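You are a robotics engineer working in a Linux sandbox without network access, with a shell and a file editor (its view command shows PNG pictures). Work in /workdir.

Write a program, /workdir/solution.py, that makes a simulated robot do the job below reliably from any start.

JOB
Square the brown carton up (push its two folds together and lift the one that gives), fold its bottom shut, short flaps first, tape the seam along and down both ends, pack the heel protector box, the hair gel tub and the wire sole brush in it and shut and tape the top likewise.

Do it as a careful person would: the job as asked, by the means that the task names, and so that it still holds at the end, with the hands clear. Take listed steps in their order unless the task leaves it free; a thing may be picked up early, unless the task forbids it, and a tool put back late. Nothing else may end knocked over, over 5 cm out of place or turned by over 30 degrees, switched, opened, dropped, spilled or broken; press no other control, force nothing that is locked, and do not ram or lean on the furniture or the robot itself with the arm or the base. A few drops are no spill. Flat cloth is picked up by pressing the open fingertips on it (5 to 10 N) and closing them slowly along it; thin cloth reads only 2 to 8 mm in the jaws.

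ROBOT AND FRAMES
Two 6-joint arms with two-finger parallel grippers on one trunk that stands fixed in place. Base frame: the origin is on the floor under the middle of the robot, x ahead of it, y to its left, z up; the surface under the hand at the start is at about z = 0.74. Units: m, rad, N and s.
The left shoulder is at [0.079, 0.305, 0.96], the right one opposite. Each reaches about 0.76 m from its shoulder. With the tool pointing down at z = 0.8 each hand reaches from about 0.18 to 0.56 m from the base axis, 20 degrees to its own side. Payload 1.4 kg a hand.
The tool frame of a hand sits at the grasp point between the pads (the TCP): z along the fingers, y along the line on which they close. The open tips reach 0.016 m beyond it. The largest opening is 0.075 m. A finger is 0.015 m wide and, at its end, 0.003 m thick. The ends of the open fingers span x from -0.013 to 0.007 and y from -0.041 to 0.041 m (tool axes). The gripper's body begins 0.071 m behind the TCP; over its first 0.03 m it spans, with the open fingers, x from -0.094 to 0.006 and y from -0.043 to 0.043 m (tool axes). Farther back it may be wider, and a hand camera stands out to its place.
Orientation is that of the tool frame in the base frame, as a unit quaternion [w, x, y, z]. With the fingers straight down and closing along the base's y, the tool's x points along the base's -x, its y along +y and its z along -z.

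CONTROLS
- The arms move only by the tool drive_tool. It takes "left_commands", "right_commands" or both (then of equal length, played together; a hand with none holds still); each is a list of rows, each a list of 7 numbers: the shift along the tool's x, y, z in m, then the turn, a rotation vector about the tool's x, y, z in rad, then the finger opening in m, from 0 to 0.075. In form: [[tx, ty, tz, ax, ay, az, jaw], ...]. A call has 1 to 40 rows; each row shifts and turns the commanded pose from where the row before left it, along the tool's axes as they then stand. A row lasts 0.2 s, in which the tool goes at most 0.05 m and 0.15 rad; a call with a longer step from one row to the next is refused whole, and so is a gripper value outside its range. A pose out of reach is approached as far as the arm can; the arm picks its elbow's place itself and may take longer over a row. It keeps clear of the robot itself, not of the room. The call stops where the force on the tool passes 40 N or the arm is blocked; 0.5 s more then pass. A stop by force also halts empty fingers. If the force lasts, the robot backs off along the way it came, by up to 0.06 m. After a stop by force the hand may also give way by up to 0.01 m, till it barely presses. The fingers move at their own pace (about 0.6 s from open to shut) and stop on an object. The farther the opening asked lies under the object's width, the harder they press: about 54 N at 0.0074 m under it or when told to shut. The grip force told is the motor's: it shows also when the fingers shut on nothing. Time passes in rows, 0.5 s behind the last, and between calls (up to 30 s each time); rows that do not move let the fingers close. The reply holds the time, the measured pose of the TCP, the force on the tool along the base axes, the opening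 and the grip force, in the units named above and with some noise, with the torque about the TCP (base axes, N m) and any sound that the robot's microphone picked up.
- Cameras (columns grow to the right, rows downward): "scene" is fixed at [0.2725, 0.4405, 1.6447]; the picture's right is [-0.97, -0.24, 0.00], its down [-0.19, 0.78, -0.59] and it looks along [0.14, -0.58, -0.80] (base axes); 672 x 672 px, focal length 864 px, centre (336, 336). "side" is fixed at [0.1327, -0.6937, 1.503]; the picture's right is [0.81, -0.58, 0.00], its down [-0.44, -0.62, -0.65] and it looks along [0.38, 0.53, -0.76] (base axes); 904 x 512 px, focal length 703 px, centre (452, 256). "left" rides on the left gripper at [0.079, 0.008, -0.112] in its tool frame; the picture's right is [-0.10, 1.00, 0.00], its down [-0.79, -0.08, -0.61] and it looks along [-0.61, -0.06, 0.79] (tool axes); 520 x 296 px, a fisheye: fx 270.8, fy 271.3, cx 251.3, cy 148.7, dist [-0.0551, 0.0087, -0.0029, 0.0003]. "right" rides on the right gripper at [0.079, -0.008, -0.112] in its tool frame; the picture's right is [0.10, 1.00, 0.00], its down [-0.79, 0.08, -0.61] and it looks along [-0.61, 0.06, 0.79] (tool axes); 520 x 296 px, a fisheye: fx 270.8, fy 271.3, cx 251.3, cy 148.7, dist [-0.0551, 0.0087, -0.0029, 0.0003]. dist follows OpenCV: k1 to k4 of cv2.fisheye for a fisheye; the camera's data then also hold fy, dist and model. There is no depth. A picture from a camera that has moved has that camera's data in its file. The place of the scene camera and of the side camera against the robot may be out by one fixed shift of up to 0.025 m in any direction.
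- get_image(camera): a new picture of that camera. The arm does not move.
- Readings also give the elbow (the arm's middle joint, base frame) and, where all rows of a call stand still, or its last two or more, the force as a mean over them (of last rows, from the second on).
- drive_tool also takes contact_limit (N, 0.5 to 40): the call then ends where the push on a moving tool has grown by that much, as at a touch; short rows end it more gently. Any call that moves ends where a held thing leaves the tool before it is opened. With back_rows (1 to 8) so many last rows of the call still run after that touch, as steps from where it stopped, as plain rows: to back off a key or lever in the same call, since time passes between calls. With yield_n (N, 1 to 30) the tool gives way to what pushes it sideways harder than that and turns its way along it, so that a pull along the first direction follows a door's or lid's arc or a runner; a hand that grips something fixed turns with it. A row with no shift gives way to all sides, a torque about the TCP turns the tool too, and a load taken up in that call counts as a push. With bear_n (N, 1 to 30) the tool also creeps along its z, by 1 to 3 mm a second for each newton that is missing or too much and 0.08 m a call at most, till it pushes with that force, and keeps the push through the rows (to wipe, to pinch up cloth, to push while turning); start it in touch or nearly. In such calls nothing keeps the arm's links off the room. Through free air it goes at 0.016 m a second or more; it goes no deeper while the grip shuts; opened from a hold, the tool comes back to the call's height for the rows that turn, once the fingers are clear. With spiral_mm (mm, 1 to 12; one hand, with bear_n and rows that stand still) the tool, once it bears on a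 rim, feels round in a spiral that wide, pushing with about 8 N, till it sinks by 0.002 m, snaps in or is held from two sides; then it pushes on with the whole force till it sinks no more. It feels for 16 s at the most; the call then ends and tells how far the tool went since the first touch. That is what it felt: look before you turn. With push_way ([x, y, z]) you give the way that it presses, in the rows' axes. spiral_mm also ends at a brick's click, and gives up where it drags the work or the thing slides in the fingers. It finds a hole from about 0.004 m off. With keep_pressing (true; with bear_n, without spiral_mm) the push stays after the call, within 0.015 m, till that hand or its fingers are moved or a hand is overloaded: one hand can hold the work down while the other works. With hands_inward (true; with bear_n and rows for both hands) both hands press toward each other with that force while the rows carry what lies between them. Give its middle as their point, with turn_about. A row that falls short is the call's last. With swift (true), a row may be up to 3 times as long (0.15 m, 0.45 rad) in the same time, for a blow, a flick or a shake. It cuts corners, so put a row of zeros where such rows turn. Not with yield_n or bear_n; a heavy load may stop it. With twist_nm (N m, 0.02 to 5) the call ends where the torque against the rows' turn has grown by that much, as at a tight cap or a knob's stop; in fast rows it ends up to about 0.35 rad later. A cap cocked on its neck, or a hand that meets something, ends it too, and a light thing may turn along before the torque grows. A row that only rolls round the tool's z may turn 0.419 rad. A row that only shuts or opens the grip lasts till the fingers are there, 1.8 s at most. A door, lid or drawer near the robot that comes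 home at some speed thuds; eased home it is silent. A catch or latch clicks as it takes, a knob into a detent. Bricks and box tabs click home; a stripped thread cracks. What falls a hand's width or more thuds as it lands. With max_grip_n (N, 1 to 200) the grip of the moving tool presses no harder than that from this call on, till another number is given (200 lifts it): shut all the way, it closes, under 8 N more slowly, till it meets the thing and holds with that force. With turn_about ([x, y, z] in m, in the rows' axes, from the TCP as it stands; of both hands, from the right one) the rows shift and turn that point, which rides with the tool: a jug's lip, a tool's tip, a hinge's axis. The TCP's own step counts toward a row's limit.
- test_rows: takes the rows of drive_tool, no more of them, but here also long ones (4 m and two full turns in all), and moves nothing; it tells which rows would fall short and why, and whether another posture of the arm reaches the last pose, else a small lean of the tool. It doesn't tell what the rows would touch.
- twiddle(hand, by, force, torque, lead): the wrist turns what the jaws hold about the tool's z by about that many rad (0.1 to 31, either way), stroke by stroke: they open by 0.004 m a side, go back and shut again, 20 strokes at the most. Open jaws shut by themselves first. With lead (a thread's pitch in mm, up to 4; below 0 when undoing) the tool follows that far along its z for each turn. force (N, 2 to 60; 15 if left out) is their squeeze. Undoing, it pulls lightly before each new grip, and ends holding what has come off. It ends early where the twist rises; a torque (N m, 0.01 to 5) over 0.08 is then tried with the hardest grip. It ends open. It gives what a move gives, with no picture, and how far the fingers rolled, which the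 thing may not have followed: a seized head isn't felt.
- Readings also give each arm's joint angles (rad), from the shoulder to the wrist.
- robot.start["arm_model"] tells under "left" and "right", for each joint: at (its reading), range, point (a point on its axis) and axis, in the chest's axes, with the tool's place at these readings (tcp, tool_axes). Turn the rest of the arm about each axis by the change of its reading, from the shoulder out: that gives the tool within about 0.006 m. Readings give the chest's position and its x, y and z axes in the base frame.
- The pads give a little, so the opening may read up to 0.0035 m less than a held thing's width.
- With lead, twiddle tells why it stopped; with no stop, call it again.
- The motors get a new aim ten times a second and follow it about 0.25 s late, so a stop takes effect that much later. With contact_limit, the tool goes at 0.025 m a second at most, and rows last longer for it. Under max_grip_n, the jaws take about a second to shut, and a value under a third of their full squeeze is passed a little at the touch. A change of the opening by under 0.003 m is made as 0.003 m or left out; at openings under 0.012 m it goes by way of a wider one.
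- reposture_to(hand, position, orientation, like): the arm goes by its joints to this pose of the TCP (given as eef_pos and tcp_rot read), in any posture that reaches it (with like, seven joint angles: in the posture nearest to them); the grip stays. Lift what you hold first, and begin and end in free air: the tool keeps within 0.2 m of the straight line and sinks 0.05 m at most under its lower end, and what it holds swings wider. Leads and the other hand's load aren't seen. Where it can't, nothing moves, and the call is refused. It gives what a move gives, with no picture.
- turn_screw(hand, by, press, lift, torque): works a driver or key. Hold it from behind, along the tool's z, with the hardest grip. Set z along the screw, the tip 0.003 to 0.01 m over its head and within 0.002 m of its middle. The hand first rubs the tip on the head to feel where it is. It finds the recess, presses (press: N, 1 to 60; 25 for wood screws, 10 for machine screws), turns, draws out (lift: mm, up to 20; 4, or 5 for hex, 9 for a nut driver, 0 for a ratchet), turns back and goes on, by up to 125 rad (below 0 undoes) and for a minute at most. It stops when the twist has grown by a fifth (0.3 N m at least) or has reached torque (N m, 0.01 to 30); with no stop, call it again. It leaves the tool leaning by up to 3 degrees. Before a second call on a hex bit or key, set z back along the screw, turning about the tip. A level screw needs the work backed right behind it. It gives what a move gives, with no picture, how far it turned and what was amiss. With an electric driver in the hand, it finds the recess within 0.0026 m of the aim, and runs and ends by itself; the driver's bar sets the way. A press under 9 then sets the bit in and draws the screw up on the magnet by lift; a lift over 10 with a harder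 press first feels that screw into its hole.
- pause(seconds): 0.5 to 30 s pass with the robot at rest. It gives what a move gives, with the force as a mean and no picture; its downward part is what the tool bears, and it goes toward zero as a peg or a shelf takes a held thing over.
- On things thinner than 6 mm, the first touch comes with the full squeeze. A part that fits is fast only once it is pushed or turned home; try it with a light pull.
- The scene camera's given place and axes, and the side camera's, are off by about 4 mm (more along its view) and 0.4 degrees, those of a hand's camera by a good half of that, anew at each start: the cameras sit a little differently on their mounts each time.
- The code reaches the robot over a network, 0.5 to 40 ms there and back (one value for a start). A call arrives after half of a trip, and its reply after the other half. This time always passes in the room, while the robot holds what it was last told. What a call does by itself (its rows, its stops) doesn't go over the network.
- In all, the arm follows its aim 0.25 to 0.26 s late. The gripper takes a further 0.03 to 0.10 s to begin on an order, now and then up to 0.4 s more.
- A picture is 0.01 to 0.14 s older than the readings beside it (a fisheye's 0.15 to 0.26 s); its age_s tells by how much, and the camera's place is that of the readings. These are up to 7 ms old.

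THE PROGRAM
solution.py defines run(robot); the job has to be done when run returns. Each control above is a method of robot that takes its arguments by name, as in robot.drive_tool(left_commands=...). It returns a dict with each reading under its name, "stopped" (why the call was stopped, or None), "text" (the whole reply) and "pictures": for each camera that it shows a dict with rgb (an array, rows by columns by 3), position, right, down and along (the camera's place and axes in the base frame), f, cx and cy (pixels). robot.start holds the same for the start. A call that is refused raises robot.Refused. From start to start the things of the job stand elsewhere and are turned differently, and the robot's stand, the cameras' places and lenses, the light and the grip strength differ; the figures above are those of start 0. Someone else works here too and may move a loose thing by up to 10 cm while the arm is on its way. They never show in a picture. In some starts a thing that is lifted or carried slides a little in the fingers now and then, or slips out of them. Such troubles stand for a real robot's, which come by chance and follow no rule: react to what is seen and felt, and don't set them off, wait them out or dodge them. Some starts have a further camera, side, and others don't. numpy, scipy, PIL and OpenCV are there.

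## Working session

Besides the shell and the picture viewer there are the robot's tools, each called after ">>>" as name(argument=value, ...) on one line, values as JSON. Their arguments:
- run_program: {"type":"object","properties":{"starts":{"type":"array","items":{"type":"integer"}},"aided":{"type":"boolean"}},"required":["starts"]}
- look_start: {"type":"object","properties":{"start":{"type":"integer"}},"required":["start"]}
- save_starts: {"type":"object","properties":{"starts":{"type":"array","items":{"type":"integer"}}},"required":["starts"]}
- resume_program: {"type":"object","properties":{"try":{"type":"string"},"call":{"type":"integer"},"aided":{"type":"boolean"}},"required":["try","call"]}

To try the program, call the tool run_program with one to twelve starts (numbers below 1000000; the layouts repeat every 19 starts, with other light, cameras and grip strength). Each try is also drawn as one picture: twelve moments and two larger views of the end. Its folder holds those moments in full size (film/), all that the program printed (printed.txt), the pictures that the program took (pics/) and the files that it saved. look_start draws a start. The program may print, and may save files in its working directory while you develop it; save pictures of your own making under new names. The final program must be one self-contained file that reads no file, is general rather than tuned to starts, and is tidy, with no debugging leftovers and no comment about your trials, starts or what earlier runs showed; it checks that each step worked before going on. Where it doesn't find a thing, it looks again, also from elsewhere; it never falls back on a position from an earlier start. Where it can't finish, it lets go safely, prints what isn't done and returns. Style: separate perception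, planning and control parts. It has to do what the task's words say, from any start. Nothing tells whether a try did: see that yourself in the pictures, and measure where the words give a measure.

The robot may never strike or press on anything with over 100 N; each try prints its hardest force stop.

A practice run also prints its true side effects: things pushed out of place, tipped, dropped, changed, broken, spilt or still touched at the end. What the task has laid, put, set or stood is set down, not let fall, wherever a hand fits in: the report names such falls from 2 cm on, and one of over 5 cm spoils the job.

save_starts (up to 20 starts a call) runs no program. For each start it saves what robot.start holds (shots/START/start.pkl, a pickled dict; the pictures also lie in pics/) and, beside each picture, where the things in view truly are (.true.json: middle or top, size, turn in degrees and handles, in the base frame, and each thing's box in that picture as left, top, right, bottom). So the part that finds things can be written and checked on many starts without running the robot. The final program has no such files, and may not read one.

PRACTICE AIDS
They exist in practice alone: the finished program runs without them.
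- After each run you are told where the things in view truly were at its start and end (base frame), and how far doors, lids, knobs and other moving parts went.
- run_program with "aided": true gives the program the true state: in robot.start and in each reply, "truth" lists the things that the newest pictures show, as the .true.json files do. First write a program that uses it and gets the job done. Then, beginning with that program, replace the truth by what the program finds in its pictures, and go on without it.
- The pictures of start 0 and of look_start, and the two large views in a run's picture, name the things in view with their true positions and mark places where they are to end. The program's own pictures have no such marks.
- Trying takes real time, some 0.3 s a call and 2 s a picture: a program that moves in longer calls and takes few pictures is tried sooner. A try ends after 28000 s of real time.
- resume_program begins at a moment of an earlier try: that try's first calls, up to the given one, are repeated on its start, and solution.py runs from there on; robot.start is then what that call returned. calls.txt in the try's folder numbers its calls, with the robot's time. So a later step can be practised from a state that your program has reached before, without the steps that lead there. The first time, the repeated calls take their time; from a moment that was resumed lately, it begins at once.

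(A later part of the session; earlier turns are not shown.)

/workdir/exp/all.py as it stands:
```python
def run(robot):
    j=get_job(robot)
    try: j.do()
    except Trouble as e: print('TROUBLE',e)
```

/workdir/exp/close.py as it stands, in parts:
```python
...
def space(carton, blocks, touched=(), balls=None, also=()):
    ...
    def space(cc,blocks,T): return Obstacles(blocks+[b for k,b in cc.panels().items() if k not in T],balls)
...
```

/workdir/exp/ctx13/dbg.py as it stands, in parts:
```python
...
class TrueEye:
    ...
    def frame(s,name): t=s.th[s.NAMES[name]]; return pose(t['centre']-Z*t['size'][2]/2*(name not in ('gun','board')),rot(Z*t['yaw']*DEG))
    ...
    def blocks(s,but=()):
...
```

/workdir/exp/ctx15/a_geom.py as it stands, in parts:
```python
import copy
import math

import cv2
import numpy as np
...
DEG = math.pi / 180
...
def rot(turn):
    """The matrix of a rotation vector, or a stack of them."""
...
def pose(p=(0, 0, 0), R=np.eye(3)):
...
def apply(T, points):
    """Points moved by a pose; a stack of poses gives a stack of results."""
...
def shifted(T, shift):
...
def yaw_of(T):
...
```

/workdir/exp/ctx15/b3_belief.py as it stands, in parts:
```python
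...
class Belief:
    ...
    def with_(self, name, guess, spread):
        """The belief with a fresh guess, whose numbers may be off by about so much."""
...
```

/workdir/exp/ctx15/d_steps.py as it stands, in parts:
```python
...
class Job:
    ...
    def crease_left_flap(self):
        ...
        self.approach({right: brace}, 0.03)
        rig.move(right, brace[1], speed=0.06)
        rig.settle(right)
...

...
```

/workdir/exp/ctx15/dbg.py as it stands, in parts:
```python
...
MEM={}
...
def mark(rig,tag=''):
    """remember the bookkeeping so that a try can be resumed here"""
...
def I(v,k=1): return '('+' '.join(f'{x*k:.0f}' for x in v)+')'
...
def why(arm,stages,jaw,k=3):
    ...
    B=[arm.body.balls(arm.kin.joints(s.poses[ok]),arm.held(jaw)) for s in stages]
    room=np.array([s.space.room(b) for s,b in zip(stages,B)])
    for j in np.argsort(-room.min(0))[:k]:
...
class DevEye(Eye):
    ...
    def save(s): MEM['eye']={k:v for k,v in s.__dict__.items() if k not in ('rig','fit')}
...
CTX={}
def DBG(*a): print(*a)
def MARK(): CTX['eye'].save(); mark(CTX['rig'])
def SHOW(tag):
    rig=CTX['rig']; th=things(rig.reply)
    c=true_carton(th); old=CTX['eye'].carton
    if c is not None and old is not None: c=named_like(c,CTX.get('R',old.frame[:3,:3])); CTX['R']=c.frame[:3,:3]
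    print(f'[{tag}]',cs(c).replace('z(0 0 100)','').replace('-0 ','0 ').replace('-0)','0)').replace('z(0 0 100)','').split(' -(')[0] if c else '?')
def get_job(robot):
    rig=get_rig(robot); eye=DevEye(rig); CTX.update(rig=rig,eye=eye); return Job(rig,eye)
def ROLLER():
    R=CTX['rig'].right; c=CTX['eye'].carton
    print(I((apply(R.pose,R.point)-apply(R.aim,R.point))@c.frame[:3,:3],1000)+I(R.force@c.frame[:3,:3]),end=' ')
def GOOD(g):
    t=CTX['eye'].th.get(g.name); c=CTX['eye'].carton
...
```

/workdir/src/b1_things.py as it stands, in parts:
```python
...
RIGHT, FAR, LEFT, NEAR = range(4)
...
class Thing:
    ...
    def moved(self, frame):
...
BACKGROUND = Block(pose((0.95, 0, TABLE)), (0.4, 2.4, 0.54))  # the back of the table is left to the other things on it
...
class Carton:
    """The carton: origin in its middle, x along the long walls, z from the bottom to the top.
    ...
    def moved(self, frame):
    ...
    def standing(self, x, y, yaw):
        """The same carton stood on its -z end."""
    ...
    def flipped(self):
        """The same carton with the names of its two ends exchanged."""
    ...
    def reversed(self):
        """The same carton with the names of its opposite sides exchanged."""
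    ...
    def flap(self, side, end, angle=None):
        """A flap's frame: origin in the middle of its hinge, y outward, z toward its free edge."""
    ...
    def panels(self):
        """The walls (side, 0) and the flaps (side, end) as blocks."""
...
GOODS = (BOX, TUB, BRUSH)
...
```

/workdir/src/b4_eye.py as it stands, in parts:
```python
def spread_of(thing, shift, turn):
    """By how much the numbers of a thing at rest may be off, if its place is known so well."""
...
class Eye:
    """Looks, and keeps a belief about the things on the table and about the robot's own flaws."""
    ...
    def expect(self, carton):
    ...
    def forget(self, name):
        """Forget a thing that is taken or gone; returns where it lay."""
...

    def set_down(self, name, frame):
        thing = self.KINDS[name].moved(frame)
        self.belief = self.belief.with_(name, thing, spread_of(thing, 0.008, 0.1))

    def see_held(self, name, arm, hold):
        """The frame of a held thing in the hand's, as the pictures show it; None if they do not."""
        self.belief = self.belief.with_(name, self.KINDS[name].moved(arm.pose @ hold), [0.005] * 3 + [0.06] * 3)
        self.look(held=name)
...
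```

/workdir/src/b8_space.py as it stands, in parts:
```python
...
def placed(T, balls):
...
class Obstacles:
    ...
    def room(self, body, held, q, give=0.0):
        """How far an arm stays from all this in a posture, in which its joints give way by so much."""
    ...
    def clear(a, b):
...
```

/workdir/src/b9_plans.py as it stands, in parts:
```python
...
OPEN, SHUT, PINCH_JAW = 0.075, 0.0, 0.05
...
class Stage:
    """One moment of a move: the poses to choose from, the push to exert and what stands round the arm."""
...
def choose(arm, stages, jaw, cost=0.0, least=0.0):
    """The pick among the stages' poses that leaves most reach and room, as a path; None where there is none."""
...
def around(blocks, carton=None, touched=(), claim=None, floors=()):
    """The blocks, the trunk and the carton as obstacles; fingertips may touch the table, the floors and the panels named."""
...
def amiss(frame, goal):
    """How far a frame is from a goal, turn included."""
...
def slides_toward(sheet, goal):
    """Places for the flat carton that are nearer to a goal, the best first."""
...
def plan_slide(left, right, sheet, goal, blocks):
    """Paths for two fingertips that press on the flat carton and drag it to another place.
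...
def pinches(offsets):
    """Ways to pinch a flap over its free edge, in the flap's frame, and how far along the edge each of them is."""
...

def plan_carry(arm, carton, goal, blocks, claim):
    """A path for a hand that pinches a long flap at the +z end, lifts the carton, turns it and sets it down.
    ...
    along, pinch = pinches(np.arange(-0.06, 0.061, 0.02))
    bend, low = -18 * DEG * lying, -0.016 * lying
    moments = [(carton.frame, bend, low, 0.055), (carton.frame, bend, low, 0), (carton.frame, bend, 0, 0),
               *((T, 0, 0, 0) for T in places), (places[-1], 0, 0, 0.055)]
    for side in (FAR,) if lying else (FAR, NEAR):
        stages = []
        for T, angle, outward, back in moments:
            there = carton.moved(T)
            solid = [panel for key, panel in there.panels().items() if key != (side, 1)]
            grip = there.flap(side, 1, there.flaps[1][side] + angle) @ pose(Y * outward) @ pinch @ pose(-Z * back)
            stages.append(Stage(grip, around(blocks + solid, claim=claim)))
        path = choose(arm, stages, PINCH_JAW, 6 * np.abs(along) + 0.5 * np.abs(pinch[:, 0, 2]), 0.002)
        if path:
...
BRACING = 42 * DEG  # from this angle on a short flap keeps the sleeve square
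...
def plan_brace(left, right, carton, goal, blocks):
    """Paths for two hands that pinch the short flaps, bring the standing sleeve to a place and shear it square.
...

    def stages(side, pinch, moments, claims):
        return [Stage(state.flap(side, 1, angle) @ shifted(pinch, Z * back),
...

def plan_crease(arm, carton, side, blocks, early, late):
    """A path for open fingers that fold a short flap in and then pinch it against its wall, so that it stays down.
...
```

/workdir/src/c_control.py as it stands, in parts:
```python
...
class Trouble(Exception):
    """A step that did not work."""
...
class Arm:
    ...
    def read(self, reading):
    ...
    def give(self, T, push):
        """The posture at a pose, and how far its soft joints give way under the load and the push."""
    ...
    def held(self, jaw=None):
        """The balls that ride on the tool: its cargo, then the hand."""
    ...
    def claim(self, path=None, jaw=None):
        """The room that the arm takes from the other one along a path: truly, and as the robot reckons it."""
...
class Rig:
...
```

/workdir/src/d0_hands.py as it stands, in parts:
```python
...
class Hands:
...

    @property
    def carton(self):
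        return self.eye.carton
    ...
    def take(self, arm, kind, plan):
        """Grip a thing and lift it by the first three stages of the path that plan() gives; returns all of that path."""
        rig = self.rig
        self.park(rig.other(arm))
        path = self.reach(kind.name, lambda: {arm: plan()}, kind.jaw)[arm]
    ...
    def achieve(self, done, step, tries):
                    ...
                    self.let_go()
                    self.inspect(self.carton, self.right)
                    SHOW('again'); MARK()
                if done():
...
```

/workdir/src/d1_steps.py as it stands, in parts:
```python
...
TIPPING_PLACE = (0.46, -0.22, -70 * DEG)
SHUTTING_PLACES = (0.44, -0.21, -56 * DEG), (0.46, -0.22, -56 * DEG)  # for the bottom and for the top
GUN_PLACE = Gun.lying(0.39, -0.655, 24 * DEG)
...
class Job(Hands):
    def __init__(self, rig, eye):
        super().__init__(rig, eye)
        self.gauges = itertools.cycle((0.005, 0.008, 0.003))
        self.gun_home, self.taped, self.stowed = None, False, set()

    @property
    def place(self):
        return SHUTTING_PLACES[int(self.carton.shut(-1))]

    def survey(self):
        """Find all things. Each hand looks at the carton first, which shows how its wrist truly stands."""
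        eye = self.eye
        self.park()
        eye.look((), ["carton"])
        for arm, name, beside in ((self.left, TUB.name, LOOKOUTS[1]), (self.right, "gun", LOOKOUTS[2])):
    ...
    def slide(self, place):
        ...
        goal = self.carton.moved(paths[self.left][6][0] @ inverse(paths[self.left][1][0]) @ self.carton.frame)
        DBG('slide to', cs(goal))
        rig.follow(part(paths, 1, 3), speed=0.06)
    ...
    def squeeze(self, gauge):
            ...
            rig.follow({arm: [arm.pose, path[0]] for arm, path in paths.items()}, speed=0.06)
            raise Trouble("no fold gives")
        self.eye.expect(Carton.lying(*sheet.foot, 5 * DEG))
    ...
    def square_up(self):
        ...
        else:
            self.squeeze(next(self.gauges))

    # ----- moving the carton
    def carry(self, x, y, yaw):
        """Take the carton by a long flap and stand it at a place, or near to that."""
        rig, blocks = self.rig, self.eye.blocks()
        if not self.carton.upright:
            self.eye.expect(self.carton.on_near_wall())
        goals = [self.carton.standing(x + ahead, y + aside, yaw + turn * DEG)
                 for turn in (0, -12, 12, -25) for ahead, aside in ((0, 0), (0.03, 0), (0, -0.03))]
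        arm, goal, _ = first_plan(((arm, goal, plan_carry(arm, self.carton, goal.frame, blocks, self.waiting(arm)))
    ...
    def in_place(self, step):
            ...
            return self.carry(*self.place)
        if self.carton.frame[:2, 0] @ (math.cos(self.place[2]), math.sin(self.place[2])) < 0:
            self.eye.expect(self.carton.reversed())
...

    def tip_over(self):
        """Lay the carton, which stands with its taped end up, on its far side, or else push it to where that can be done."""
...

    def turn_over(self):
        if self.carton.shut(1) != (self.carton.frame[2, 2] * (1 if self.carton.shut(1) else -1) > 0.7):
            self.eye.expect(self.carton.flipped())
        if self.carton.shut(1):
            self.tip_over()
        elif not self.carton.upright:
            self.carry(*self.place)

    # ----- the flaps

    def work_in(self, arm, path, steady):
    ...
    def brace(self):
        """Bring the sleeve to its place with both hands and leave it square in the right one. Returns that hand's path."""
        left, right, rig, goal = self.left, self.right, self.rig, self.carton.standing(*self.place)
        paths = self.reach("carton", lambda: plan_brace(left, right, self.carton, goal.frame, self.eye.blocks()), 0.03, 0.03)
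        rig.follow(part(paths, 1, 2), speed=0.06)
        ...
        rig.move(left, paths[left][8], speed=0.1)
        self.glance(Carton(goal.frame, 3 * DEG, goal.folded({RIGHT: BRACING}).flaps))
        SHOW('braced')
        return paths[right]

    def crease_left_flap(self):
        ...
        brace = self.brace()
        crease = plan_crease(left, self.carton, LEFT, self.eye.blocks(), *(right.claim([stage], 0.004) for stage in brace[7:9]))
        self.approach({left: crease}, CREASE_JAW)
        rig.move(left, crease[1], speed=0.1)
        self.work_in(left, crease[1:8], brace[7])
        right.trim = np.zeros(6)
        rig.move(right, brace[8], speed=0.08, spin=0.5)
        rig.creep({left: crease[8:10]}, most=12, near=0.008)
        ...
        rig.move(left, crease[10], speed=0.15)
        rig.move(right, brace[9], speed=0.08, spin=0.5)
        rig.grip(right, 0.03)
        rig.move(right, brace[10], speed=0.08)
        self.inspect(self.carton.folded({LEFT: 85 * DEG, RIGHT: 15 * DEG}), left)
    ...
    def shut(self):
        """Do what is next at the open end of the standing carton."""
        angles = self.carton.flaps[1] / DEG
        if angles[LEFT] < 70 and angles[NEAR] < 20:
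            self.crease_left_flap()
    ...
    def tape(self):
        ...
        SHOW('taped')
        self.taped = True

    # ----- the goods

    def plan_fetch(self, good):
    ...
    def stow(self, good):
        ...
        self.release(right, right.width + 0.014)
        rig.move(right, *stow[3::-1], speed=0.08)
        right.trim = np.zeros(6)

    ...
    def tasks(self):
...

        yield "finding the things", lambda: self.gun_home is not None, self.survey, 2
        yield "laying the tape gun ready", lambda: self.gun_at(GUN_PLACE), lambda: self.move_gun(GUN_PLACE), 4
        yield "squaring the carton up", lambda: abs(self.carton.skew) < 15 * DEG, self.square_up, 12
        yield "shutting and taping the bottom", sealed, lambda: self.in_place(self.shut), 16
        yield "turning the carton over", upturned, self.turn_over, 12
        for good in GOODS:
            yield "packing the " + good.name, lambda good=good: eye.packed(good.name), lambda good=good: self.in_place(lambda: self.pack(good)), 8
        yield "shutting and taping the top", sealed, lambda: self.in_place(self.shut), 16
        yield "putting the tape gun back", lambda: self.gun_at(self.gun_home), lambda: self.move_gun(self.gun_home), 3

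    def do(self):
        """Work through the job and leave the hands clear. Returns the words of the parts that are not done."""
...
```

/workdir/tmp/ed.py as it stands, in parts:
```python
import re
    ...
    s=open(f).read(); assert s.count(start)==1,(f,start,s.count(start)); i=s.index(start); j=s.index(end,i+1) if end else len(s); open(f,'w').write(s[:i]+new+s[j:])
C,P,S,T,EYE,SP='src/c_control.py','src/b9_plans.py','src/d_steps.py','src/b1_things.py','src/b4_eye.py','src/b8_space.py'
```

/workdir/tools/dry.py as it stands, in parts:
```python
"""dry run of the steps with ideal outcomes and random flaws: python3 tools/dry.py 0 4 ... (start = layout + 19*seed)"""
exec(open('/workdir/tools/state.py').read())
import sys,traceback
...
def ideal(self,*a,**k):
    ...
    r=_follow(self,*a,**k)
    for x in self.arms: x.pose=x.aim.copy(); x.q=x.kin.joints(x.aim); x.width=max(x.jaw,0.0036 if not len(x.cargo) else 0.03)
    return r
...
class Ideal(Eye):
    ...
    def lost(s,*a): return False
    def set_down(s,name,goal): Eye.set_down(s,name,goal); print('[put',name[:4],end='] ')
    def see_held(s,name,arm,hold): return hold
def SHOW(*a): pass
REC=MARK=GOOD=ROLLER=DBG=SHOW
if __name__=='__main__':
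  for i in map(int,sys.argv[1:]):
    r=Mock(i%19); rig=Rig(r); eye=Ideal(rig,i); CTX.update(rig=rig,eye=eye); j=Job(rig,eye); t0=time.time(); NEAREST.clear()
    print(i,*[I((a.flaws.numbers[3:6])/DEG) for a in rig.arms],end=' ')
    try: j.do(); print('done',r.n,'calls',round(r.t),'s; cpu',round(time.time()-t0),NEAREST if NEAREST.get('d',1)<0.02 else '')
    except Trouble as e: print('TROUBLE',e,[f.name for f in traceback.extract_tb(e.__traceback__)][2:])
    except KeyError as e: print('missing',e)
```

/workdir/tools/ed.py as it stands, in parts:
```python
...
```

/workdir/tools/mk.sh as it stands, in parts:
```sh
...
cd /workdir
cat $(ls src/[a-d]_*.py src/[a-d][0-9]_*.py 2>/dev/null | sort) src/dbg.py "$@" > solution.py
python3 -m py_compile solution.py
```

```bash
cd /workdir; sed -i "s#'src/d_steps.py'#'src/d1_steps.py'#; s#^C,P,S#H='src/d0_hands.py'; C,P,S#" tools/ed.py; python3 - <<'E'
exec(open('tools/ed.py').read())
sub(T,'''    @property
    def foot(self):''','''    def on_near_wall(self):
        """The same lying carton with its sides so named that it lies on the near one. An open sleeve leans toward its +x."""
        carton = self.flipped() if self.skew < 0 and not self.shut(-1) else self
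        return carton.reversed() if carton.frame[2, 1] < 0 else carton

    def facing(self, yaw):
        """The same standing carton with its sides so named that its x is nearest to a yaw."""
        return self.reversed() if math.cos(yaw_of(self.frame) - yaw) < 0 else self

    @property
    def foot(self):''')
sub(S,'''SHUTTING_PLACES = (0.44, -0.21, -56 * DEG), (0.46, -0.22, -56 * DEG)  # for the bottom and for the top''','''SHUTTING_PLACES = {"bottom": (0.44, -0.21, -56 * DEG), "top": (0.46, -0.22, -56 * DEG)}
GAUGES = (0.005, 0.008, 0.003)  # openings of the hand that lifts the fold, as they are tried''')
sub(S,'''        self.gauges = itertools.cycle((0.005, 0.008, 0.003))
        self.gun_home, self.taped, self.stowed = None, False, set()

    @property
    def place(self):
        return SHUTTING_PLACES[int(self.carton.shut(-1))]
''','''        self.gun_home, self.squeezes, self.taped, self.stowed = None, 0, set(), set()

    @property
    def end(self):
        """The end of the carton that is being worked on."""
        return "top" if self.carton.shut(-1) else "bottom"

    @property
    def place(self):
        return SHUTTING_PLACES[self.end]
''')
cut(S,'''        rig = self.rig
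        paths = self.reach("carton", lambda: first_plan''',"        DBG('slide to'",'''        rig, blocks = self.rig, self.eye.blocks()
        goal, _ = first_plan(((goal, plan_slide(*rig.arms, self.carton, goal, blocks))
                              for goal in slides_toward(self.carton, place)), "the hands cannot drag the carton on")
        paths = self.reach("carton", lambda: plan_slide(*rig.arms, self.carton, goal, self.eye.blocks()), SHUT, SHUT)
''')
sub(S,'''            self.squeeze(next(self.gauges))
''','''            self.squeeze(GAUGES[self.squeezes % len(GAUGES)])
''')
sub(S,'''            raise Trouble("no fold gives")''','''            self.squeezes += 1
            raise Trouble("no fold gives")''')
cut(S,'''        if self.carton.frame[:2, 0] @ (math''','    def tip_over','''        self.eye.expect(self.carton.facing(self.place[2]))
        try:
            step()
        except OutOfReach as trouble:
            WHERE(trouble)
            if amiss(self.carton.frame, self.carton.standing(*self.place).frame) < 0.008:
                raise
            self.let_go()
            if self.carton.flaps[1].max() < 25 * DEG:
                self.carry(*self.place)
            else:
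                self.nudge(self.place)

''')
cut(S,'    def turn_over(self):','    # ----- the flaps','''    def turn_over(self):
        taped_end_first = self.carton if self.carton.shut(1) else self.carton.flipped()
        if taped_end_first.frame[2, 2] > 0.7:
            self.eye.expect(taped_end_first.facing(TIPPING_PLACE[2]))
            return self.tip_over()
        self.eye.expect(taped_end_first.flipped())
        if not self.carton.upright:
            self.carry(*self.place)

''')
sub(S,'        self.taped = True\n','        self.taped.add(self.end)\n')
sub(S,'''        angles = self.carton.flaps[1] / DEG
''','''        for name in filter(self.eye.packed, self.stowed):
            self.eye.forget(name)
        angles = self.carton.flaps[1] / DEG
''')
sub(S,'''        rig.move(right, *stow[3::-1], speed=0.08)
''','''        self.stowed.add(good.name)
        rig.move(right, *stow[3::-1], speed=0.08)
''')
cut(S,'''        eye = self.eye

        def sealed''','    def do(self)','''        yield "finding the things", lambda: self.gun_home is not None, self.survey, 2
        yield "laying the tape gun ready", partial(self.gun_at, GUN_PLACE), partial(self.move_gun, GUN_PLACE), 4
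        yield "squaring the carton up", lambda: abs(self.carton.skew) < 15 * DEG, self.square_up, 12
        yield "shutting and taping the bottom", partial(self.sealed, "bottom"), partial(self.in_place, self.shut), 16
        yield "turning the carton over", lambda: self.end == "top" and self.carton.frame[2, 2] > 0.7, self.turn_over, 12
        for good in GOODS:
            yield "packing the " + good.name, partial(self.packed, good), partial(self.in_place, partial(self.pack, good)), 8
        yield "shutting and taping the top", partial(self.sealed, "top"), partial(self.in_place, self.shut), 16
        yield "putting the tape gun back", lambda: self.gun_at(self.gun_home), lambda: self.move_gun(self.gun_home), 3

''')
sub(S,'''    # ----- the goods
''','''    def sealed(self, end):
        return end in self.taped and self.carton.shut(1)

    # ----- the goods

    def packed(self, good):
        return self.eye.packed(good.name) and (good.name in self.stowed or self.eye.seen(good.name))
''')
sub('src/a_geom.py','import math\n','import math\nfrom functools import partial\n')
sub(H,'''                    self.inspect(self.carton, self.right)
''','''                    if self.carton:
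                        self.inspect(self.carton, self.right)
''')
cut(EYE,'    def set_down(self','    def see_held','''    def set_down(self, name, frame):
        """Expect a thing that has left a hand to lie level, right under that place."""
        rest = self.KINDS[name].frame[2, 3]
        thing = self.KINDS[name].moved(pose((*frame[:2, 3], rest), rot(Z * yaw_of(frame))))
        self.belief = self.belief.with_(name, thing, spread_of(thing, 0.008, 0.1))

''')
D='src/dbg.py'
sub(D,"    room=np.array([s.space.room(b) for s,b in zip(stages,B)])","    room=np.array([s.space.room(arm.body,arm.held(jaw),*arm.give(s.poses[ok],s.push)) for s in stages])")
sub(D,"def MARK(): CTX['eye'].save(); mark(CTX['rig'])","""def MARK():
    j=CTX['job']; MEM['job']={k:v for k,v in j.__dict__.items() if k in ('gun_home','squeezes','taped','stowed')}
    if not j.loads and MEM.get('at')!=(CTX['rig'].robot.n,MEM.get('k')): CTX['eye'].save(); MEM['at']=(CTX['rig'].robot.n+1,MEM.get('k')); mark(CTX['rig'])
def SKIP(): return MEM.get('k',0)
def PASSED():
    MEM['k']=SKIP()+1
    if SKIP()>=CTX.get('upto',99): raise SystemExit
def WHERE(e):
    import traceback
    print('   @t%s'%CTX['rig'].reply['time_s'],'>'.join(f.name for f in traceback.extract_tb(e.__traceback__) if f.name not in ('achieve','<lambda>','in_place')),'' if not isinstance(e,OutOfReach) else e)
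    MEM['woes']=MEM.get('woes',0)+1; CTX['woes']=CTX.get('woes',0)+1
    if CTX['woes']>CTX.get('most',99): raise SystemExit""")
sub(D,"CTX.update(rig=rig,eye=eye); return Job(rig,eye)","j=Job(rig,eye); CTX.update(rig=rig,eye=eye,job=j); j.__dict__.update(MEM.get('job',{})); return j")
sub('tools/state.py',"CTX.update(rig=rig,eye=eye); return Job(rig,eye)","j=Job(rig,eye); CTX.update(rig=rig,eye=eye,job=j); j.__dict__.update(MEM.get('job',{})); return j")
open('exp/all.py','w').write('''def run(robot):
    CTX.update(most=4,upto=99)
    j=get_job(robot)
    try: print('LEFT',j.do())
    except SystemExit: print('stopped')
''')
R='tools/dry.py'
sub(R,"x.width=max(x.jaw,0.0036 if not len(x.cargo) else 0.03)","x.width=max(x.jaw,CTX.get('girth',0.0036))")
sub(R,"def SHOW(*a): pass","""def SHOW(*a): pass
_take=Hands.take
def take(s,arm,kind,plan):
    CTX['girth']=kind.girth; p=_take(s,arm,kind,plan); CTX.pop('girth'); return p
Hands.take=take
def bear(s,arm,look=False):
    l=s.loads[arm]; arm.carry(placed(l.hold,l.kind.balls),l.kind.weight,apply(l.hold,l.kind.heavy_at)); return l
Hands.bear=bear
_print=print
def print(*a,**k):
    if a[0]!='Done:': _print(*a,**k)""")
sub(R,"def set_down(s,name,goal): Eye.set_down(s,name,goal); print('[put',name[:4],end='] ')","def set_down(s,name,goal): Eye.set_down(s,name,goal); print('' if name=='gun' or s.packed(name) else '[relay '+name[:4]+']',end='')")
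sub(R,"CTX.update(rig=rig,eye=eye); j=Job(rig,eye);","MEM.clear(); j=Job(rig,eye); CTX.update(rig=rig,eye=eye,job=j,woes=0,most=3);")
sub(R,"try: j.do(); print('done',","try: print(j.do(),")
sub(R,"    except KeyError","    except SystemExit: print('GIVEN UP')\n    except KeyError")
E
cat tools/layouts.py | head -8; cat tools/lib.py; tools/mk.sh exp/all.py && timeout 500 python3 tools/dry.py 0 2 7
```

```text
exec(open('/workdir/tools/lib.py').read())
import glob
def truth(i):
    th={}
    for f in sorted(glob.glob(f'/workdir/shots/{i}/pics/*.true.json')):
        d=json.load(open(f)); d=d.get('things',d) if isinstance(d,dict) else d
        th.update({t['name']:t for t in d})
    return th
import glob as _g
for _f in sorted(_g.glob('/workdir/src/[a-d]*_*.py'))+['/workdir/src/dbg.py']:
    exec(compile(open(_f).read(),_f,'exec'))
def start(i): return pickle.load(open(f'/workdir/shots/{i}/start.pkl','rb'))
_s=start(0)
KIN={s:Kinematics(_s['arm_model'][s],np.array(_s['chest position'])) for s in SIDES}
BODY={s:Body(KIN[s]) for s in SIDES}
0 (0 0 0) (0 0 0)    @t103.20000000000003 shut>crease_left_flap>brace>reach>approach the hands cannot get there
A step did not work: the hands cannot get there
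   @t103.20000000000003 shut>crease_left_flap>brace>reach>approach the hands cannot get there
   @t109.40000000000002 shut>crease_left_flap>brace>reach>approach the hands cannot get there
A step did not work: the hands cannot get there
   @t109.40000000000002 shut>crease_left_flap>brace>reach>approach the hands cannot get there
GIVEN UP
2 (0 0 0) (0 0 0)    @t102.60000000000005 shut>crease_left_flap>brace>reach>approach the hands cannot get there
A step did not work: the hands cannot get there
   @t102.60000000000005 shut>crease_left_flap>brace>reach>approach the hands cannot get there
   @t109.00000000000004 shut>crease_left_flap>brace>reach>approach the hands cannot get there
A step did not work: the hands cannot get there
   @t109.00000000000004 shut>crease_left_flap>brace>reach>approach the hands cannot get there
GIVEN UP
7 (0 0 0) (0 0 0)    @t101.20000000000006 shut>crease_left_flap>brace>reach>approach the hands cannot get there
A step did not work: the hands cannot get there
   @t101.20000000000006 shut>crease_left_flap>brace>reach>approach the hands cannot get there
   @t107.60000000000005 shut>crease_left_flap>brace>reach>approach the hands cannot get there
A step did not work: the hands cannot get there
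   @t107.60000000000005 shut>crease_left_flap>brace>reach>approach the hands cannot get there
GIVEN UP
```

```bash
cd /workdir; sed -i 's#cat $(ls src/.*sort) src/dbg.py#cat $(ls src/[a-d]*_*.py | LC_ALL=C sort) src/dbg.py#' tools/mk.sh; cat tools/mk.sh | tail -2; cat > tmp/q.py <<'E'
exec(open('/workdir/tools/state.py').read())
rig=Rig(Rb); L,R=rig.arms; VERB[0]=1
for sk in (0,8,14):
  for yaw in (-50,-56,-62):
    c=Carton(np.eye(4),sk*DEG).standing(0.44,-0.21,yaw*DEG)
    p=plan_brace(L,R,c,c.standing(0.44,-0.21,-56*DEG).frame,[BACKGROUND])
    print(sk,yaw,p and (R.note,L.note,I(p[L][1][0][:3,2],100),I(p[R][1][0][:3,2],100)))
E
python3 tmp/q.py
```

```text
cat $(ls src/[a-d]*_*.py | LC_ALL=C sort) src/dbg.py "$@" > solution.py
python3 -m py_compile solution.py
left
no reach; best -3.499926239740786 [-2.64, -1.86, -2.31, -1.91, -1.91, -1.91, -1.91, -1.91, -2.69]
0 -50 None
left
no reach; best -2.8352236005494857 [-2.69, -1.91, -1.96, -1.91, -1.91, -1.91, -1.91, -1.91, -2.69]
0 -56 None
left
no reach; best -2.8352236005494857 [-1.32, -0.74, -1.42, -1.91, -1.91, -1.91, -1.91, -1.91, -2.69]
0 -62 None
left
no reach; best -2.8352236005494857 [-2.54, -1.79, -1.89, -1.91, -1.91, -1.91, -1.91, -1.91, -2.69]
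8 -50 None
left
no reach; best -2.8352236005494857 [-1.05, -0.49, -1.32, -1.91, -1.91, -1.91, -1.91, -1.91, -2.69]
8 -56 None
left
no reach; best -2.8352236005494857 [0.33, 0.4, -0.64, -1.91, -1.91, -1.91, -1.91, -1.91, -2.69]
8 -62 None
left
no reach; best -2.8352236005494857 [-1.32, -0.73, -1.41, -1.91, -1.91, -1.91, -1.91, -1.91, -2.69]
14 -50 None
left
no reach; best -2.8352236005494857 [0.24, 0.36, -0.74, -1.91, -1.91, -1.91, -1.91, -1.91, -2.69]
14 -56 None
left
no reach; best -2.8352236005494857 [0.46, 0.55, 0.06, -1.91, -1.91, -1.91, -1.91, -1.91, -2.69]
14 -62 None
```

```bash
cd /workdir; python3 - <<'E'
exec(open('tools/ed.py').read())
sub(P,'def plan_carry(','''def at_flap(carton, side, poses, blocks, claim, push=0.0):
    """A stage at which the fingers hold a flap, or are about to."""
    solid = [panel for key, panel in carton.panels().items() if key != (side, 1)]
    return Stage(poses, around(blocks + solid, claim=claim), -Z * push)


def closing_in(carton, side, pinch, bend):
    """Tool poses on the way to a pinch that bends a flap: back from its edge, astride of that, and where the fingers shut."""
    bent = carton.flap(side, 1, carton.flaps[1][side] + bend)
    astride = bent @ pose(Y * 0.052 * math.sin(bend)) @ pinch
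    return astride @ pose(-Z * 0.05), astride, bent @ pinch


def plan_carry(''')
cut(P,'    bend, low = -18','        path = choose(arm, stages, PINCH_JAW','''    for side in (FAR,) if lying else (FAR, NEAR):
        stages = [at_flap(carton, side, poses, blocks, claim) for poses in closing_in(carton, side, pinch, -18 * DEG * lying)]
        for there, back in [(carton.moved(T), 0) for T in places] + [(carton.moved(places[-1]), 0.05)]:
            stages.append(at_flap(there, side, there.flap(side, 1) @ pinch @ pose(-Z * back), blocks, claim))
''')
cut(P,'    def stages(side, pinch, moments','def plan_crease','''    def stages(side, pinch, bend, then, claims):
        angle = carton.flaps[1][side] + bend
        moments = [(halfway, angle, 0, 0), (sheared, angle, 0, 0), (square, angle, 0, 2), *((square, *moment) for moment in then)]
        moments = [(carton, poses, 0) for poses in closing_in(carton, side, pinch, bend)] + [
            (state, state.flap(side, 1, angle) @ shifted(pinch, Z * back), push) for state, angle, back, push in moments]
        return [at_flap(state, side, poses, blocks, claim, push) for (state, poses, push), claim in zip(moments, claims)]

    first = carton.flaps[1][RIGHT]
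    then = [(a, 0, 2) for a in np.linspace(first, max(first, BRACING), 4)[1:]] + [(15 * DEG, *rest) for rest in ((0, 4), (0, 0), (0.05, 0))]
    choices = stages(RIGHT, pinches([0.025 * np.sign(carton.flap(RIGHT, 1)[:3, 0] @ carton.frame[:3, 1])])[1], 0, then, [None] * 12)
    brace = choose(right, choices, 0.02, 10 * np.abs(choices[5].poses[:, :3, 2] @ goal[:3, 1] - 0.8))
    if brace is None:
        return None
    claims, (along, pinch) = [right.claim([stage], 0.004) for stage in brace[:9] + brace[8:9]], pinches((-0.02, 0, 0.02))
    for angle in (-15 * DEG, -25 * DEG):
        then = [(angle, 0, 2)] * 3 + [(angle, 0.04, 0)]
        hold = choose(left, stages(LEFT, pinch, angle - carton.flaps[1][LEFT], then, claims), PINCH_JAW, 5 * np.abs(along) + np.abs(pinch[:, 0, 2]))
        if hold:
            return {left: hold, right: brace}
    return None


''')
cut(S,'''        paths = self.reach("carton", lambda: plan_brace''','        self.glance(Carton(goal.frame','''        paths = self.reach("carton", lambda: plan_brace(left, right, self.carton, goal.frame, self.eye.blocks()), PINCH_JAW, 0.03)
        rig.follow(part(paths, 1, 3), speed=0.06)
        self.pinch(left, right)
        SHOW('both')
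        rig.follow(part(paths, 3, 4), speed=0.06, spin=0.4)
        rig.creep(part(paths, 4, 5), most=5, near=0.003, tries=2)
        SHOW('sheared')
        rig.creep(part(paths, 5, 6), most=5, near=0.003, tries=2)
        SHOW('square')
        rig.follow(part(paths, 6, 9), speed=0.06, spin=0.4)
        SHOW('turned')
        rig.grip(left, PINCH_JAW)
        left.trim = np.zeros(6)
        rig.move(left, paths[left][9], speed=0.1)
''')
sub(S,'        return paths[right]\n','        return paths[right][8:]\n')
sub(S,"Returns that hand's path.","Returns the rest of that hand's path.")
sub(S,'brace[7:9]','brace[:2]'); sub(S,'brace[7]','brace[0]'); sub(S,'brace[8]','brace[1]'); sub(S,'brace[9]','brace[2]'); sub(S,'brace[10]','brace[3]')
E
python3 tmp/q.py
```

```text
0 -50 ((0.69, 0.0136, 0.0159), (0.07, 0.0156, 0.0156), '(3 -31 -95)', '(59 49 -64)')
left
 z (22 -17 -96) x (81 58 8) rooms (52 29 26 26 26 26 26 3 -32 1) ball,block 27 11 (26)
0 -56 ((0.69, 0.0136, 0.0159), (0.5, 0.0307, 0.0351), '(24 -35 -91)', '(64 43 -64)')
left
 z (42 -1 -91) x (-73 -60 -33) rooms (55 33 31 31 30 31 31 18 -10 22) ball,block 36 6 (31)
0 -62 ((0.69, 0.0136, 0.0159), (0.45, 0.0307, 0.0336), '(20 -37 -91)', '(68 36 -64)')
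left
 z (42 -1 -91) x (-73 -60 -33) rooms (57 35 31 31 30 31 31 18 -10 22) ball,block 36 6 (31)
8 -50 ((0.69, 0.0136, 0.0159), (0.5, 0.0307, 0.0351), '(22 -36 -91)', '(65 41 -64)')
left
 z (42 -1 -91) x (-73 -60 -33) rooms (57 35 31 31 30 31 31 18 -10 22) ball,block 36 6 (31)
8 -56 ((0.69, 0.0136, 0.0159), (0.45, 0.0307, 0.0325), '(19 -38 -91)', '(69 34 -64)')
left
 z (42 -1 -91) x (-73 -60 -33) rooms (57 35 31 31 30 31 31 18 -10 22) ball,block 36 6 (31)
8 -62 ((0.69, 0.0136, 0.0159), (0.38, 0.0307, 0.031), '(14 -40 -91)', '(72 26 -64)')
left
 z (42 -1 -91) x (-73 -60 -33) rooms (57 35 31 31 30 31 31 18 -10 22) ball,block 36 6 (31)
14 -50 ((0.69, 0.0136, 0.0159), (0.46, 0.0307, 0.0336), '(19 -38 -91)', '(69 34 -64)')
left
 z (42 -1 -91) x (-73 -60 -33) rooms (57 35 31 31 30 31 31 18 -10 22) ball,block 36 6 (31)
14 -56 ((0.69, 0.0136, 0.0159), (0.4, 0.0307, 0.031), '(14 -40 -91)', '(72 26 -64)')
left
 z (42 -1 -91) x (-73 -60 -33) rooms (57 35 31 31 30 31 31 18 -10 22) ball,block 36 6 (31)
14 -62 ((0.69, 0.0136, 0.0159), (0.3, 0.0307, 0.031), '(10 -41 -91)', '(74 19 -64)')
```

```bash
cd /workdir; sed -i 's/for angle in (-15 \* DEG, -25 \* DEG):/for angle in (-24 * DEG, -32 * DEG):/' src/b9_plans.py; tools/mk.sh exp/all.py; (timeout 550 python3 tools/dry.py 0 2 21 26 23 > tmp/d1.txt 2>&1 &  timeout 550 python3 tools/dry.py 7 29 30 31 33 > tmp/d2.txt 2>&1; wait); cat tmp/d1.txt tmp/d2.txt | cut -c1-220
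```

```text
0 (0 0 0) (0 0 0) [] 363 calls 612 s; cpu 20 {'d': np.float64(-0.007), 'at': ['tape', 'put', 'travel']}
2 (0 0 0) (0 0 0) [relay heel][relay hair][relay wire][] 399 calls 671 s; cpu 23 
21 (5 -0 -2) (-3 0 -0) [relay heel][relay hair][relay wire][] 399 calls 673 s; cpu 24 
26 (5 3 -1) (-3 2 2) [relay heel][relay wire]   @t514.6999999999994 shut>fold_long_flap>take_long_flap>reach>approach the hands cannot get there
A step did not work: the hands cannot get there
   @t514.6999999999994 shut>fold_long_flap>take_long_flap>reach>approach the hands cannot get there
   @t523.7999999999993 shut>fold_long_flap>take_long_flap>reach>approach the hands cannot get there
A step did not work: the hands cannot get there
   @t523.7999999999993 shut>fold_long_flap>take_long_flap>reach>approach the hands cannot get there
GIVEN UP
23 (-7 1 -5) (-2 0 -3) [relay heel][] 383 calls 657 s; cpu 23 
7 (0 0 0) (0 0 0) [relay heel][relay wire][] 387 calls 653 s; cpu 22 
29 (-1 0 -1) (9 1 0) [relay heel][relay wire][] 387 calls 673 s; cpu 24 
30 (-1 -1 6) (1 -1 -2) [relay heel][] 375 calls 631 s; cpu 22 
31 (-3 2 1) (0 -4 -1) [relay heel][] 375 calls 634 s; cpu 23 
33 (0 -4 3) (-4 -2 2)    @t116.60000000000008 shut>crease_left_flap>approach the hands cannot get there
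A step did not work: the hands cannot get there
   @t116.60000000000008 shut>crease_left_flap>approach the hands cannot get there
   @t142.80000000000007 shut>crease_left_flap>approach the hands cannot get there
A step did not work: the hands cannot get there
   @t142.80000000000007 shut>crease_left_flap>approach the hands cannot get there
GIVEN UP
```

>>> run_program(starts=[0,7], aided=true)

```text
start 0: the program ran to its end; ended at 170 s after 154 calls; force stops 0; side effects: none; picture: runs/094_start0/film.png
truly, at the start (base frame, m): brown carton middle [0.43, -0.27, 0.742], turned -58.0 degrees; heel protector box middle [0.326, 0.103, 0.764], turned -165.0 degrees; brown carton inside top [0.394, -0.292, 0.808], turned -58.0 degrees; hair gel tub middle [0.406, 0.044, 0.766], turned -168.0 degrees; wire sole brush middle [0.383, -0.042, 0.761], turned -171.0 degrees; brown carton front bottom flap middle [0.361, -0.312, 0.742], turned to 0.0 degrees (shut 90.0, open 0.0); brown carton left bottom flap middle [0.346, -0.28, 0.748], turned to 0.0 degrees (shut 90.0, open 0.0); brown carton back bottom flap middle [0.429, -0.423, 0.75], turned to 0.0 degrees (shut 90.0, open 0.0); brown carton left wall middle [0.412, -0.24, 0.748], turned to 2.0 degrees (shut 90.0, open 0.0); brown carton back wall middle [0.498, -0.381, 0.75], turned to 178.0 degrees (shut 90.0, open 0.0); brown carton left top flap middle [0.478, -0.199, 0.748], turned to 0.0 degrees (shut 90.0, open 0.0); brown carton front top flap middle [0.499, -0.227, 0.742], turned to 0.0 degrees (shut 90.0, open 0.0); brown carton back top flap middle [0.567, -0.338, 0.75], turned to 0.0 degrees (shut 90.0, open 0.0); red tape gun middle [0.46, -0.673, 0.769], turned 5.0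 degrees; goods board middle [0.366, 0.038, 0.744], turned -168.0 degrees; carton leaflet middle [0.785, -0.317, 0.873], turned -107.0 degrees
truly, at the end (base frame, m): brown carton middle [0.478, -0.251, 0.742], turned -118.0 degrees; heel protector box middle [0.326, 0.103, 0.764], turned -165.0 degrees; hair gel tub middle [0.406, 0.044, 0.766], turned -168.0 degrees; wire sole brush middle [0.383, -0.042, 0.761], turned -171.0 degrees; brown carton back bottom flap middle [0.389, -0.246, 0.869], turned to 0.6 degrees (shut 90.0, open 0.0); brown carton back wall middle [0.461, -0.284, 0.87], turned to 107.1 degrees (shut 90.0, open 0.0); brown carton right bottom flap middle [0.353, -0.321, 0.805], turned to -0.1 degrees (shut 90.0, open 0.0); brown carton back top flap middle [0.532, -0.322, 0.87], turned to 0.0 degrees (shut 90.0, open 0.0); brown carton right wall middle [0.422, -0.357, 0.805], turned to 72.9 degrees (shut 90.0, open 0.0); brown carton left bottom flap middle [0.449, -0.141, 0.806], turned to 0.0 degrees (shut 90.0, open 0.0); brown carton right top flap middle [0.49, -0.394, 0.805], turned to -0.0 degrees (shut 90.0, open 0.0); brown carton left wall middle [0.517, -0.177, 0.806], turned to 72.9 degrees (shut 90.0, open 0.0); brown carton front bottom flap middle [0.407, -0.212, 0.742], turned to 1.1 degrees (shut 90.0, open 0.0); brown carton left top flap middle [0.585, -0.215, 0.806], turned to 1.3 degrees (shut 90.0, open 0.0); brown carton front top flap middle [0.55, -0.289, 0.742], turned to 0.5 degrees (shut 90.0, open 0.0); goods board middle [0.366, 0.038, 0.744], turned -168.0 degrees
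truly, parts that move: brown carton front bottom flap turns from 90 (shut) to 0 (open) degrees: 0 at the start, 0 to 2.2 on the way, 1.1 at the end; brown carton left bottom flap turns from 90 (shut) to 0 (open) degrees: 0 at the start, 0 to 0 on the way, 0 at the end; brown carton back bottom flap turns from 90 (shut) to 0 (open) degrees: 0 at the start, 0 to 0.6 on the way, 0.6 at the end; brown carton left wall turns from 90 (shut) to 0 (open) degrees: 2 at the start, 2 to 135 on the way, 72.9 at the end; brown carton back wall turns from 90 (shut) to 0 (open) degrees: 178 at the start, 45 to 178 on the way, 107.1 at the end; brown carton left top flap turns from 90 (shut) to 0 (open) degrees: 0 at the start, 0 to 2.8 on the way, 1.3 at the end; brown carton front top flap turns from 90 (shut) to 0 (open) degrees: 0 at the start, 0 to 0.5 on the way, 0.5 at the end; brown carton back top flap turns from 90 (shut) to 0 (open) degrees: 0 at the start, 0 to 0 on the way, 0 at the end
  EYE@6 C(-9 -6 -1)0 sk0 (0 0 0 0)[0.84 382]
<t30.9 c31> Done: finding the things
took gun 0.0218
<t48.9 c52> Done: laying the tape gun ready
slide to c(440 -274 746) yaw-99 z(-99 16 0) sk88 +(-0 -0 -1 -0) -(0 0 -0 -0)
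[slid] c(434 -278 746) yaw-96 z(-99 10 0) sk88 +(0 1 0 0)
<t80.7 c75> [squared] c(470 -267 806) yaw-118 z(-88 47 0) sk17 +(0 1 0 1)
<t136.0 c115> A step did not work: the hands cannot get there
   @t136.0 square_up>squeeze>reach>approach the hands cannot get there
[again] c(470 -267 806) yaw-118 z(-88 47 0) sk17 +(0 1 0 1)
<t143.5 c124> A step did not work: the hands cannot get there
   @t143.5 square_up>squeeze>reach>approach the hands cannot get there
[again] c(470 -267 806) yaw-118 z(-88 47 0) sk17 +(0 1 0 1)
<t152.2 c134> A step did not work: the hands cannot get there
   @t152.2 square_up>squeeze>reach>approach the hands cannot get there
[again] c(470 -267 806) yaw-118 z(-88 47 0) sk17 +(0 1 0 1)
<t161.0 c144> A step did not work: the hands cannot get there
   @t161.0 square_up>squeeze>reach>approach the hands cannot get there
[again] c(470 -267 806) yaw-118 z(-88 47 0) sk17 +(0 1 0 1)
<t169.8 c154> A step did not work: the hands cannot get there
   @t169.8 square_up>squeeze>reach>approach the hands cannot get there
stopped

start 7: the program ran to its end; ended at 1039 s after 740 calls; force stops 0; side effects: carton back bottom is still touched; tape gun is still touched; picture: runs/094_start7/film.png
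truly, at the start (base frame, m): brown carton middle [0.346, -0.212, 0.742], turned -65.0 degrees; heel protector box middle [0.439, 0.009, 0.764], turned 12.0 degrees; brown carton inside top [0.307, -0.23, 0.808], turned -65.0 degrees; hair gel tub middle [0.363, 0.072, 0.766], turned 9.0 degrees; wire sole brush middle [0.389, 0.157, 0.761], turned 6.0 degrees; brown carton left bottom flap middle [0.261, -0.213, 0.748], turned to 0.0 degrees (shut 90.0, open 0.0); brown carton front bottom flap middle [0.272, -0.247, 0.742], turned to 0.0 degrees (shut 90.0, open 0.0); brown carton left wall middle [0.331, -0.181, 0.748], turned to 2.0 degrees (shut 90.0, open 0.0); brown carton back bottom flap middle [0.327, -0.365, 0.75], turned to 0.0 degrees (shut 90.0, open 0.0); brown carton back wall middle [0.401, -0.33, 0.75], turned to 178.0 degrees (shut 90.0, open 0.0); brown carton right bottom flap middle [0.346, -0.395, 0.744], turned to -0.0 degrees (shut 90.0, open 0.0); brown carton left top flap middle [0.401, -0.148, 0.748], turned to 0.0 degrees (shut 90.0, open 0.0); brown carton front top flap middle [0.419, -0.178, 0.742], turned to 0.0 degrees (shut 90.0, open 0.0); brown carton right wall middle [0.416, -0.362, 0.744], turned to 2.0 degrees (shut 90.0, open 0.0); brown carton back top flap middle [0.474, -0.296, 0.75], turned to 0.0 degrees (shut 90.0, open 0.0); brown carton right top flap middle [0.486, -0.329, 0.744], turned to -0.0 degrees (shut 90.0, open 0.0)
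truly, at the end (base frame, m): brown carton middle [0.341, -0.214, 0.854], turned -50.0 degrees; heel protector box middle [0.439, 0.009, 0.764], turned 12.0 degrees; brown carton inside top [0.392, -0.171, 0.896], turned -50.0 degrees; hair gel tub middle [0.363, 0.072, 0.766], turned 9.0 degrees; wire sole brush middle [0.389, 0.157, 0.761], turned 6.0 degrees; brown carton left bottom flap middle [0.348, -0.118, 0.898], turned to 89.6 degrees (shut 90.0, open 0.0); brown carton left wall middle [0.327, -0.093, 0.854], turned to 89.7 degrees (shut 90.0, open 0.0); red tape gun middle [0.422, -0.659, 0.801], turned 24.0 degrees; brown carton front bottom flap middle [0.367, -0.192, 0.902], turned to 89.7 degrees (shut 90.0, open 0.0); brown carton back bottom flap middle [0.418, -0.15, 0.902], turned to 89.7 degrees (shut 90.0, open 0.0); brown carton back wall middle [0.444, -0.128, 0.854], turned to 90.3 degrees (shut 90.0, open 0.0); brown carton right bottom flap middle [0.437, -0.224, 0.898], turned to 89.6 degrees (shut 90.0, open 0.0); brown carton left top flap middle [0.327, -0.093, 0.777], turned to 0.8 degrees (shut 90.0, open 0.0); brown carton front top flap middle [0.341, -0.214, 0.773], turned to -0.0 degrees (shut 90.0, open 0.0); brown carton back top flap middle [0.444, -0.128, 0.773], turned to 0.2 degrees (shut 90.0, open 0.0); brown carton right wall middle [0.458, -0.249, 0.854], turned to 89.7 degrees (shut 90.0, open 0.0)
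truly, parts that move: brown carton left bottom flap turns from 90 (shut) to 0 (open) degrees: 0 at the start, -23.3 to 158.7 on the way, 89.6 at the end; brown carton front bottom flap turns from 90 (shut) to 0 (open) degrees: 0 at the start, -0.8 to 90.4 on the way, 89.7 at the end; brown carton left wall turns from 90 (shut) to 0 (open) degrees: 2 at the start, 2 to 135 on the way, 89.7 at the end; brown carton back bottom flap turns from 90 (shut) to 0 (open) degrees: 0 at the start, -11.8 to 90.4 on the way, 89.7 at the end; brown carton back wall turns from 90 (shut) to 0 (open) degrees: 178 at the start, 45 to 178 on the way, 90.3 at the end; brown carton right bottom flap turns from 90 (shut) to 0 (open) degrees: -0 at the start, -3 to 100.4 on the way, 89.6 at the end; brown carton left top flap turns from 90 (shut) to 0 (open) degrees: 0 at the start, 0 to 3.6 on the way, 0.8 at the end; brown carton front top flap turns from 90 (shut) to 0 (open) degrees: 0 at the start, -2.6 to 2.3 on the way, -0 at the end
 1 0)
  <snap>  EYE@420 C(-1 -1 1)1 sk0 (3 1 -6 -24)[0.57 957]
[taped] c(422 -216 854) yaw-52  sk0 +(90 90 90 90)
<t422.8 c352> took gun 0.0217
  EYE@442 C(0 -1 0)1 sk1 (-7 -4 -8 -26)[0.48 589]
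  EYE@463 C(0 -2 1)1 sk0 (-1 1 -5 -23)[0.42 745]
[clamp] c(422 -217 854) yaw-52  sk0 +(90 90 90 90)
A step did not work: the long flaps are not held down
   @t463.3 shut>tape>clamp 
  EYE@500 C(0 -1 0)1 sk1 (-11 -6 -6 -25)[0.54 1025]
[again] c(422 -217 854) yaw-52  sk0 +(90 90 90 90)
<t503.0 c404> took gun 0.0217
  EYE@521 C(0 -1 0)1 sk1 (-7 -3 -7 -25)[0.48 580]
  EYE@542 C(0 -1 1)1 sk0 (-1 3 -3 -23)[0.44 727]
[clamp] c(423 -217 854) yaw-52  sk0 +(90 90 90 90)
A step did not work: the long flaps are not held down
   @t542.2 shut>tape>clamp 
  EYE@580 C(0 -2 0)1 sk1 (-6 -2 19 -25)[0.56 977]
[again] c(423 -218 854) yaw-52  sk0 +(90 90 90 90)
<t582.8 c456> took gun 0.022
  EYE@602 C(0 -1 1)1 sk0 (-7 4 13 -25)[0.47 574]
[clamp] c(423 -217 854) yaw-52  sk0 +(90 90 90 90)
  EYE@640 gun(0 -2 -1)5[0.58 259]
held ('(0 0 -3)', '(-1 3 -0)')
felt (-0 -0 5)
  <rip, rip>felt (-0 -0 1)
felt (-28 35 1)
A step did not work: stopped in row 3 (right hand): the arm was blocked; the commanded pose is now the measured one
   @t721.1 shut>tape>cut_tape>creep>_logged>follow 
  <snap>  EYE@760 C(-1 -2 1)1 sk0 (-6 -22 -6 0)[0.54 1013]
[again] c(395 -175 854) yaw-52  sk0 +(90 90 90 90)
<t763.9 c566> took gun 0.022
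  EYE@782 C(0 -1 0)1 sk1 (-7 -4 -6 -25)[0.49 561]
[clamp] c(395 -176 854) yaw-52  sk0 +(90 90 90 90)
  EYE@813 gun(-1 -2 0)11[0.56 266]
held ('(-1 -0 -1)', '(-0 0 0)')
felt (-0 -0 6)
felt (-0 -0 1)
felt (-2 2 0)
  <snap>  EYE@915 C(-1 -1 1)1 sk1 (-5 2 -6 -22)[0.55 1046]
[taped] c(391 -169 854) yaw-50  sk0 +(90 90 90 90)
<t917.9 c659>   EYE@926 C(-1 0 -1)2 sk1 (0 0 -12 0)[0.51 579]
took gun 0.0217
  EYE@939 C(-1 -1 0)1 sk1 (-7 -5 -11 -25)[0.44 607]
  EYE@959 C(0 0 0)2 sk1 (3 1 -5 -23)[0.41 708]
[clamp] c(391 -170 854) yaw-50  sk0 +(90 90 90 90)
A step did not work: the long flaps are not held down
   @t959.3 shut>tape>clamp 
  EYE@987 C(0 1 -1)3 sk1 (0 0 -5 0)[0.55 534]
  EYE@997 C(-1 -1 1)1 sk1 (-6 4 -6 -23)[0.56 1045]
[again] c(392 -170 854) yaw-50  sk0 +(90 90 90 90)
<t999.1 c712>   EYE@1007 C(0 1 -1)2 sk1 (0 0 -8 0)[0.55 561]
took gun 0.022
  EYE@1018 C(-1 -1 0)1 sk1 (-6 -4 -7 -25)[0.48 586]
  EYE@1039 C(-1 0 0)1 sk1 (3 2 -7 -23)[0.42 728]
[clamp] c(392 -171 854) yaw-50  sk0 +(90 90 90 90)
A step did not work: the long flaps are not held down
   @t1038.8 shut>tape>clamp 
stopped
```

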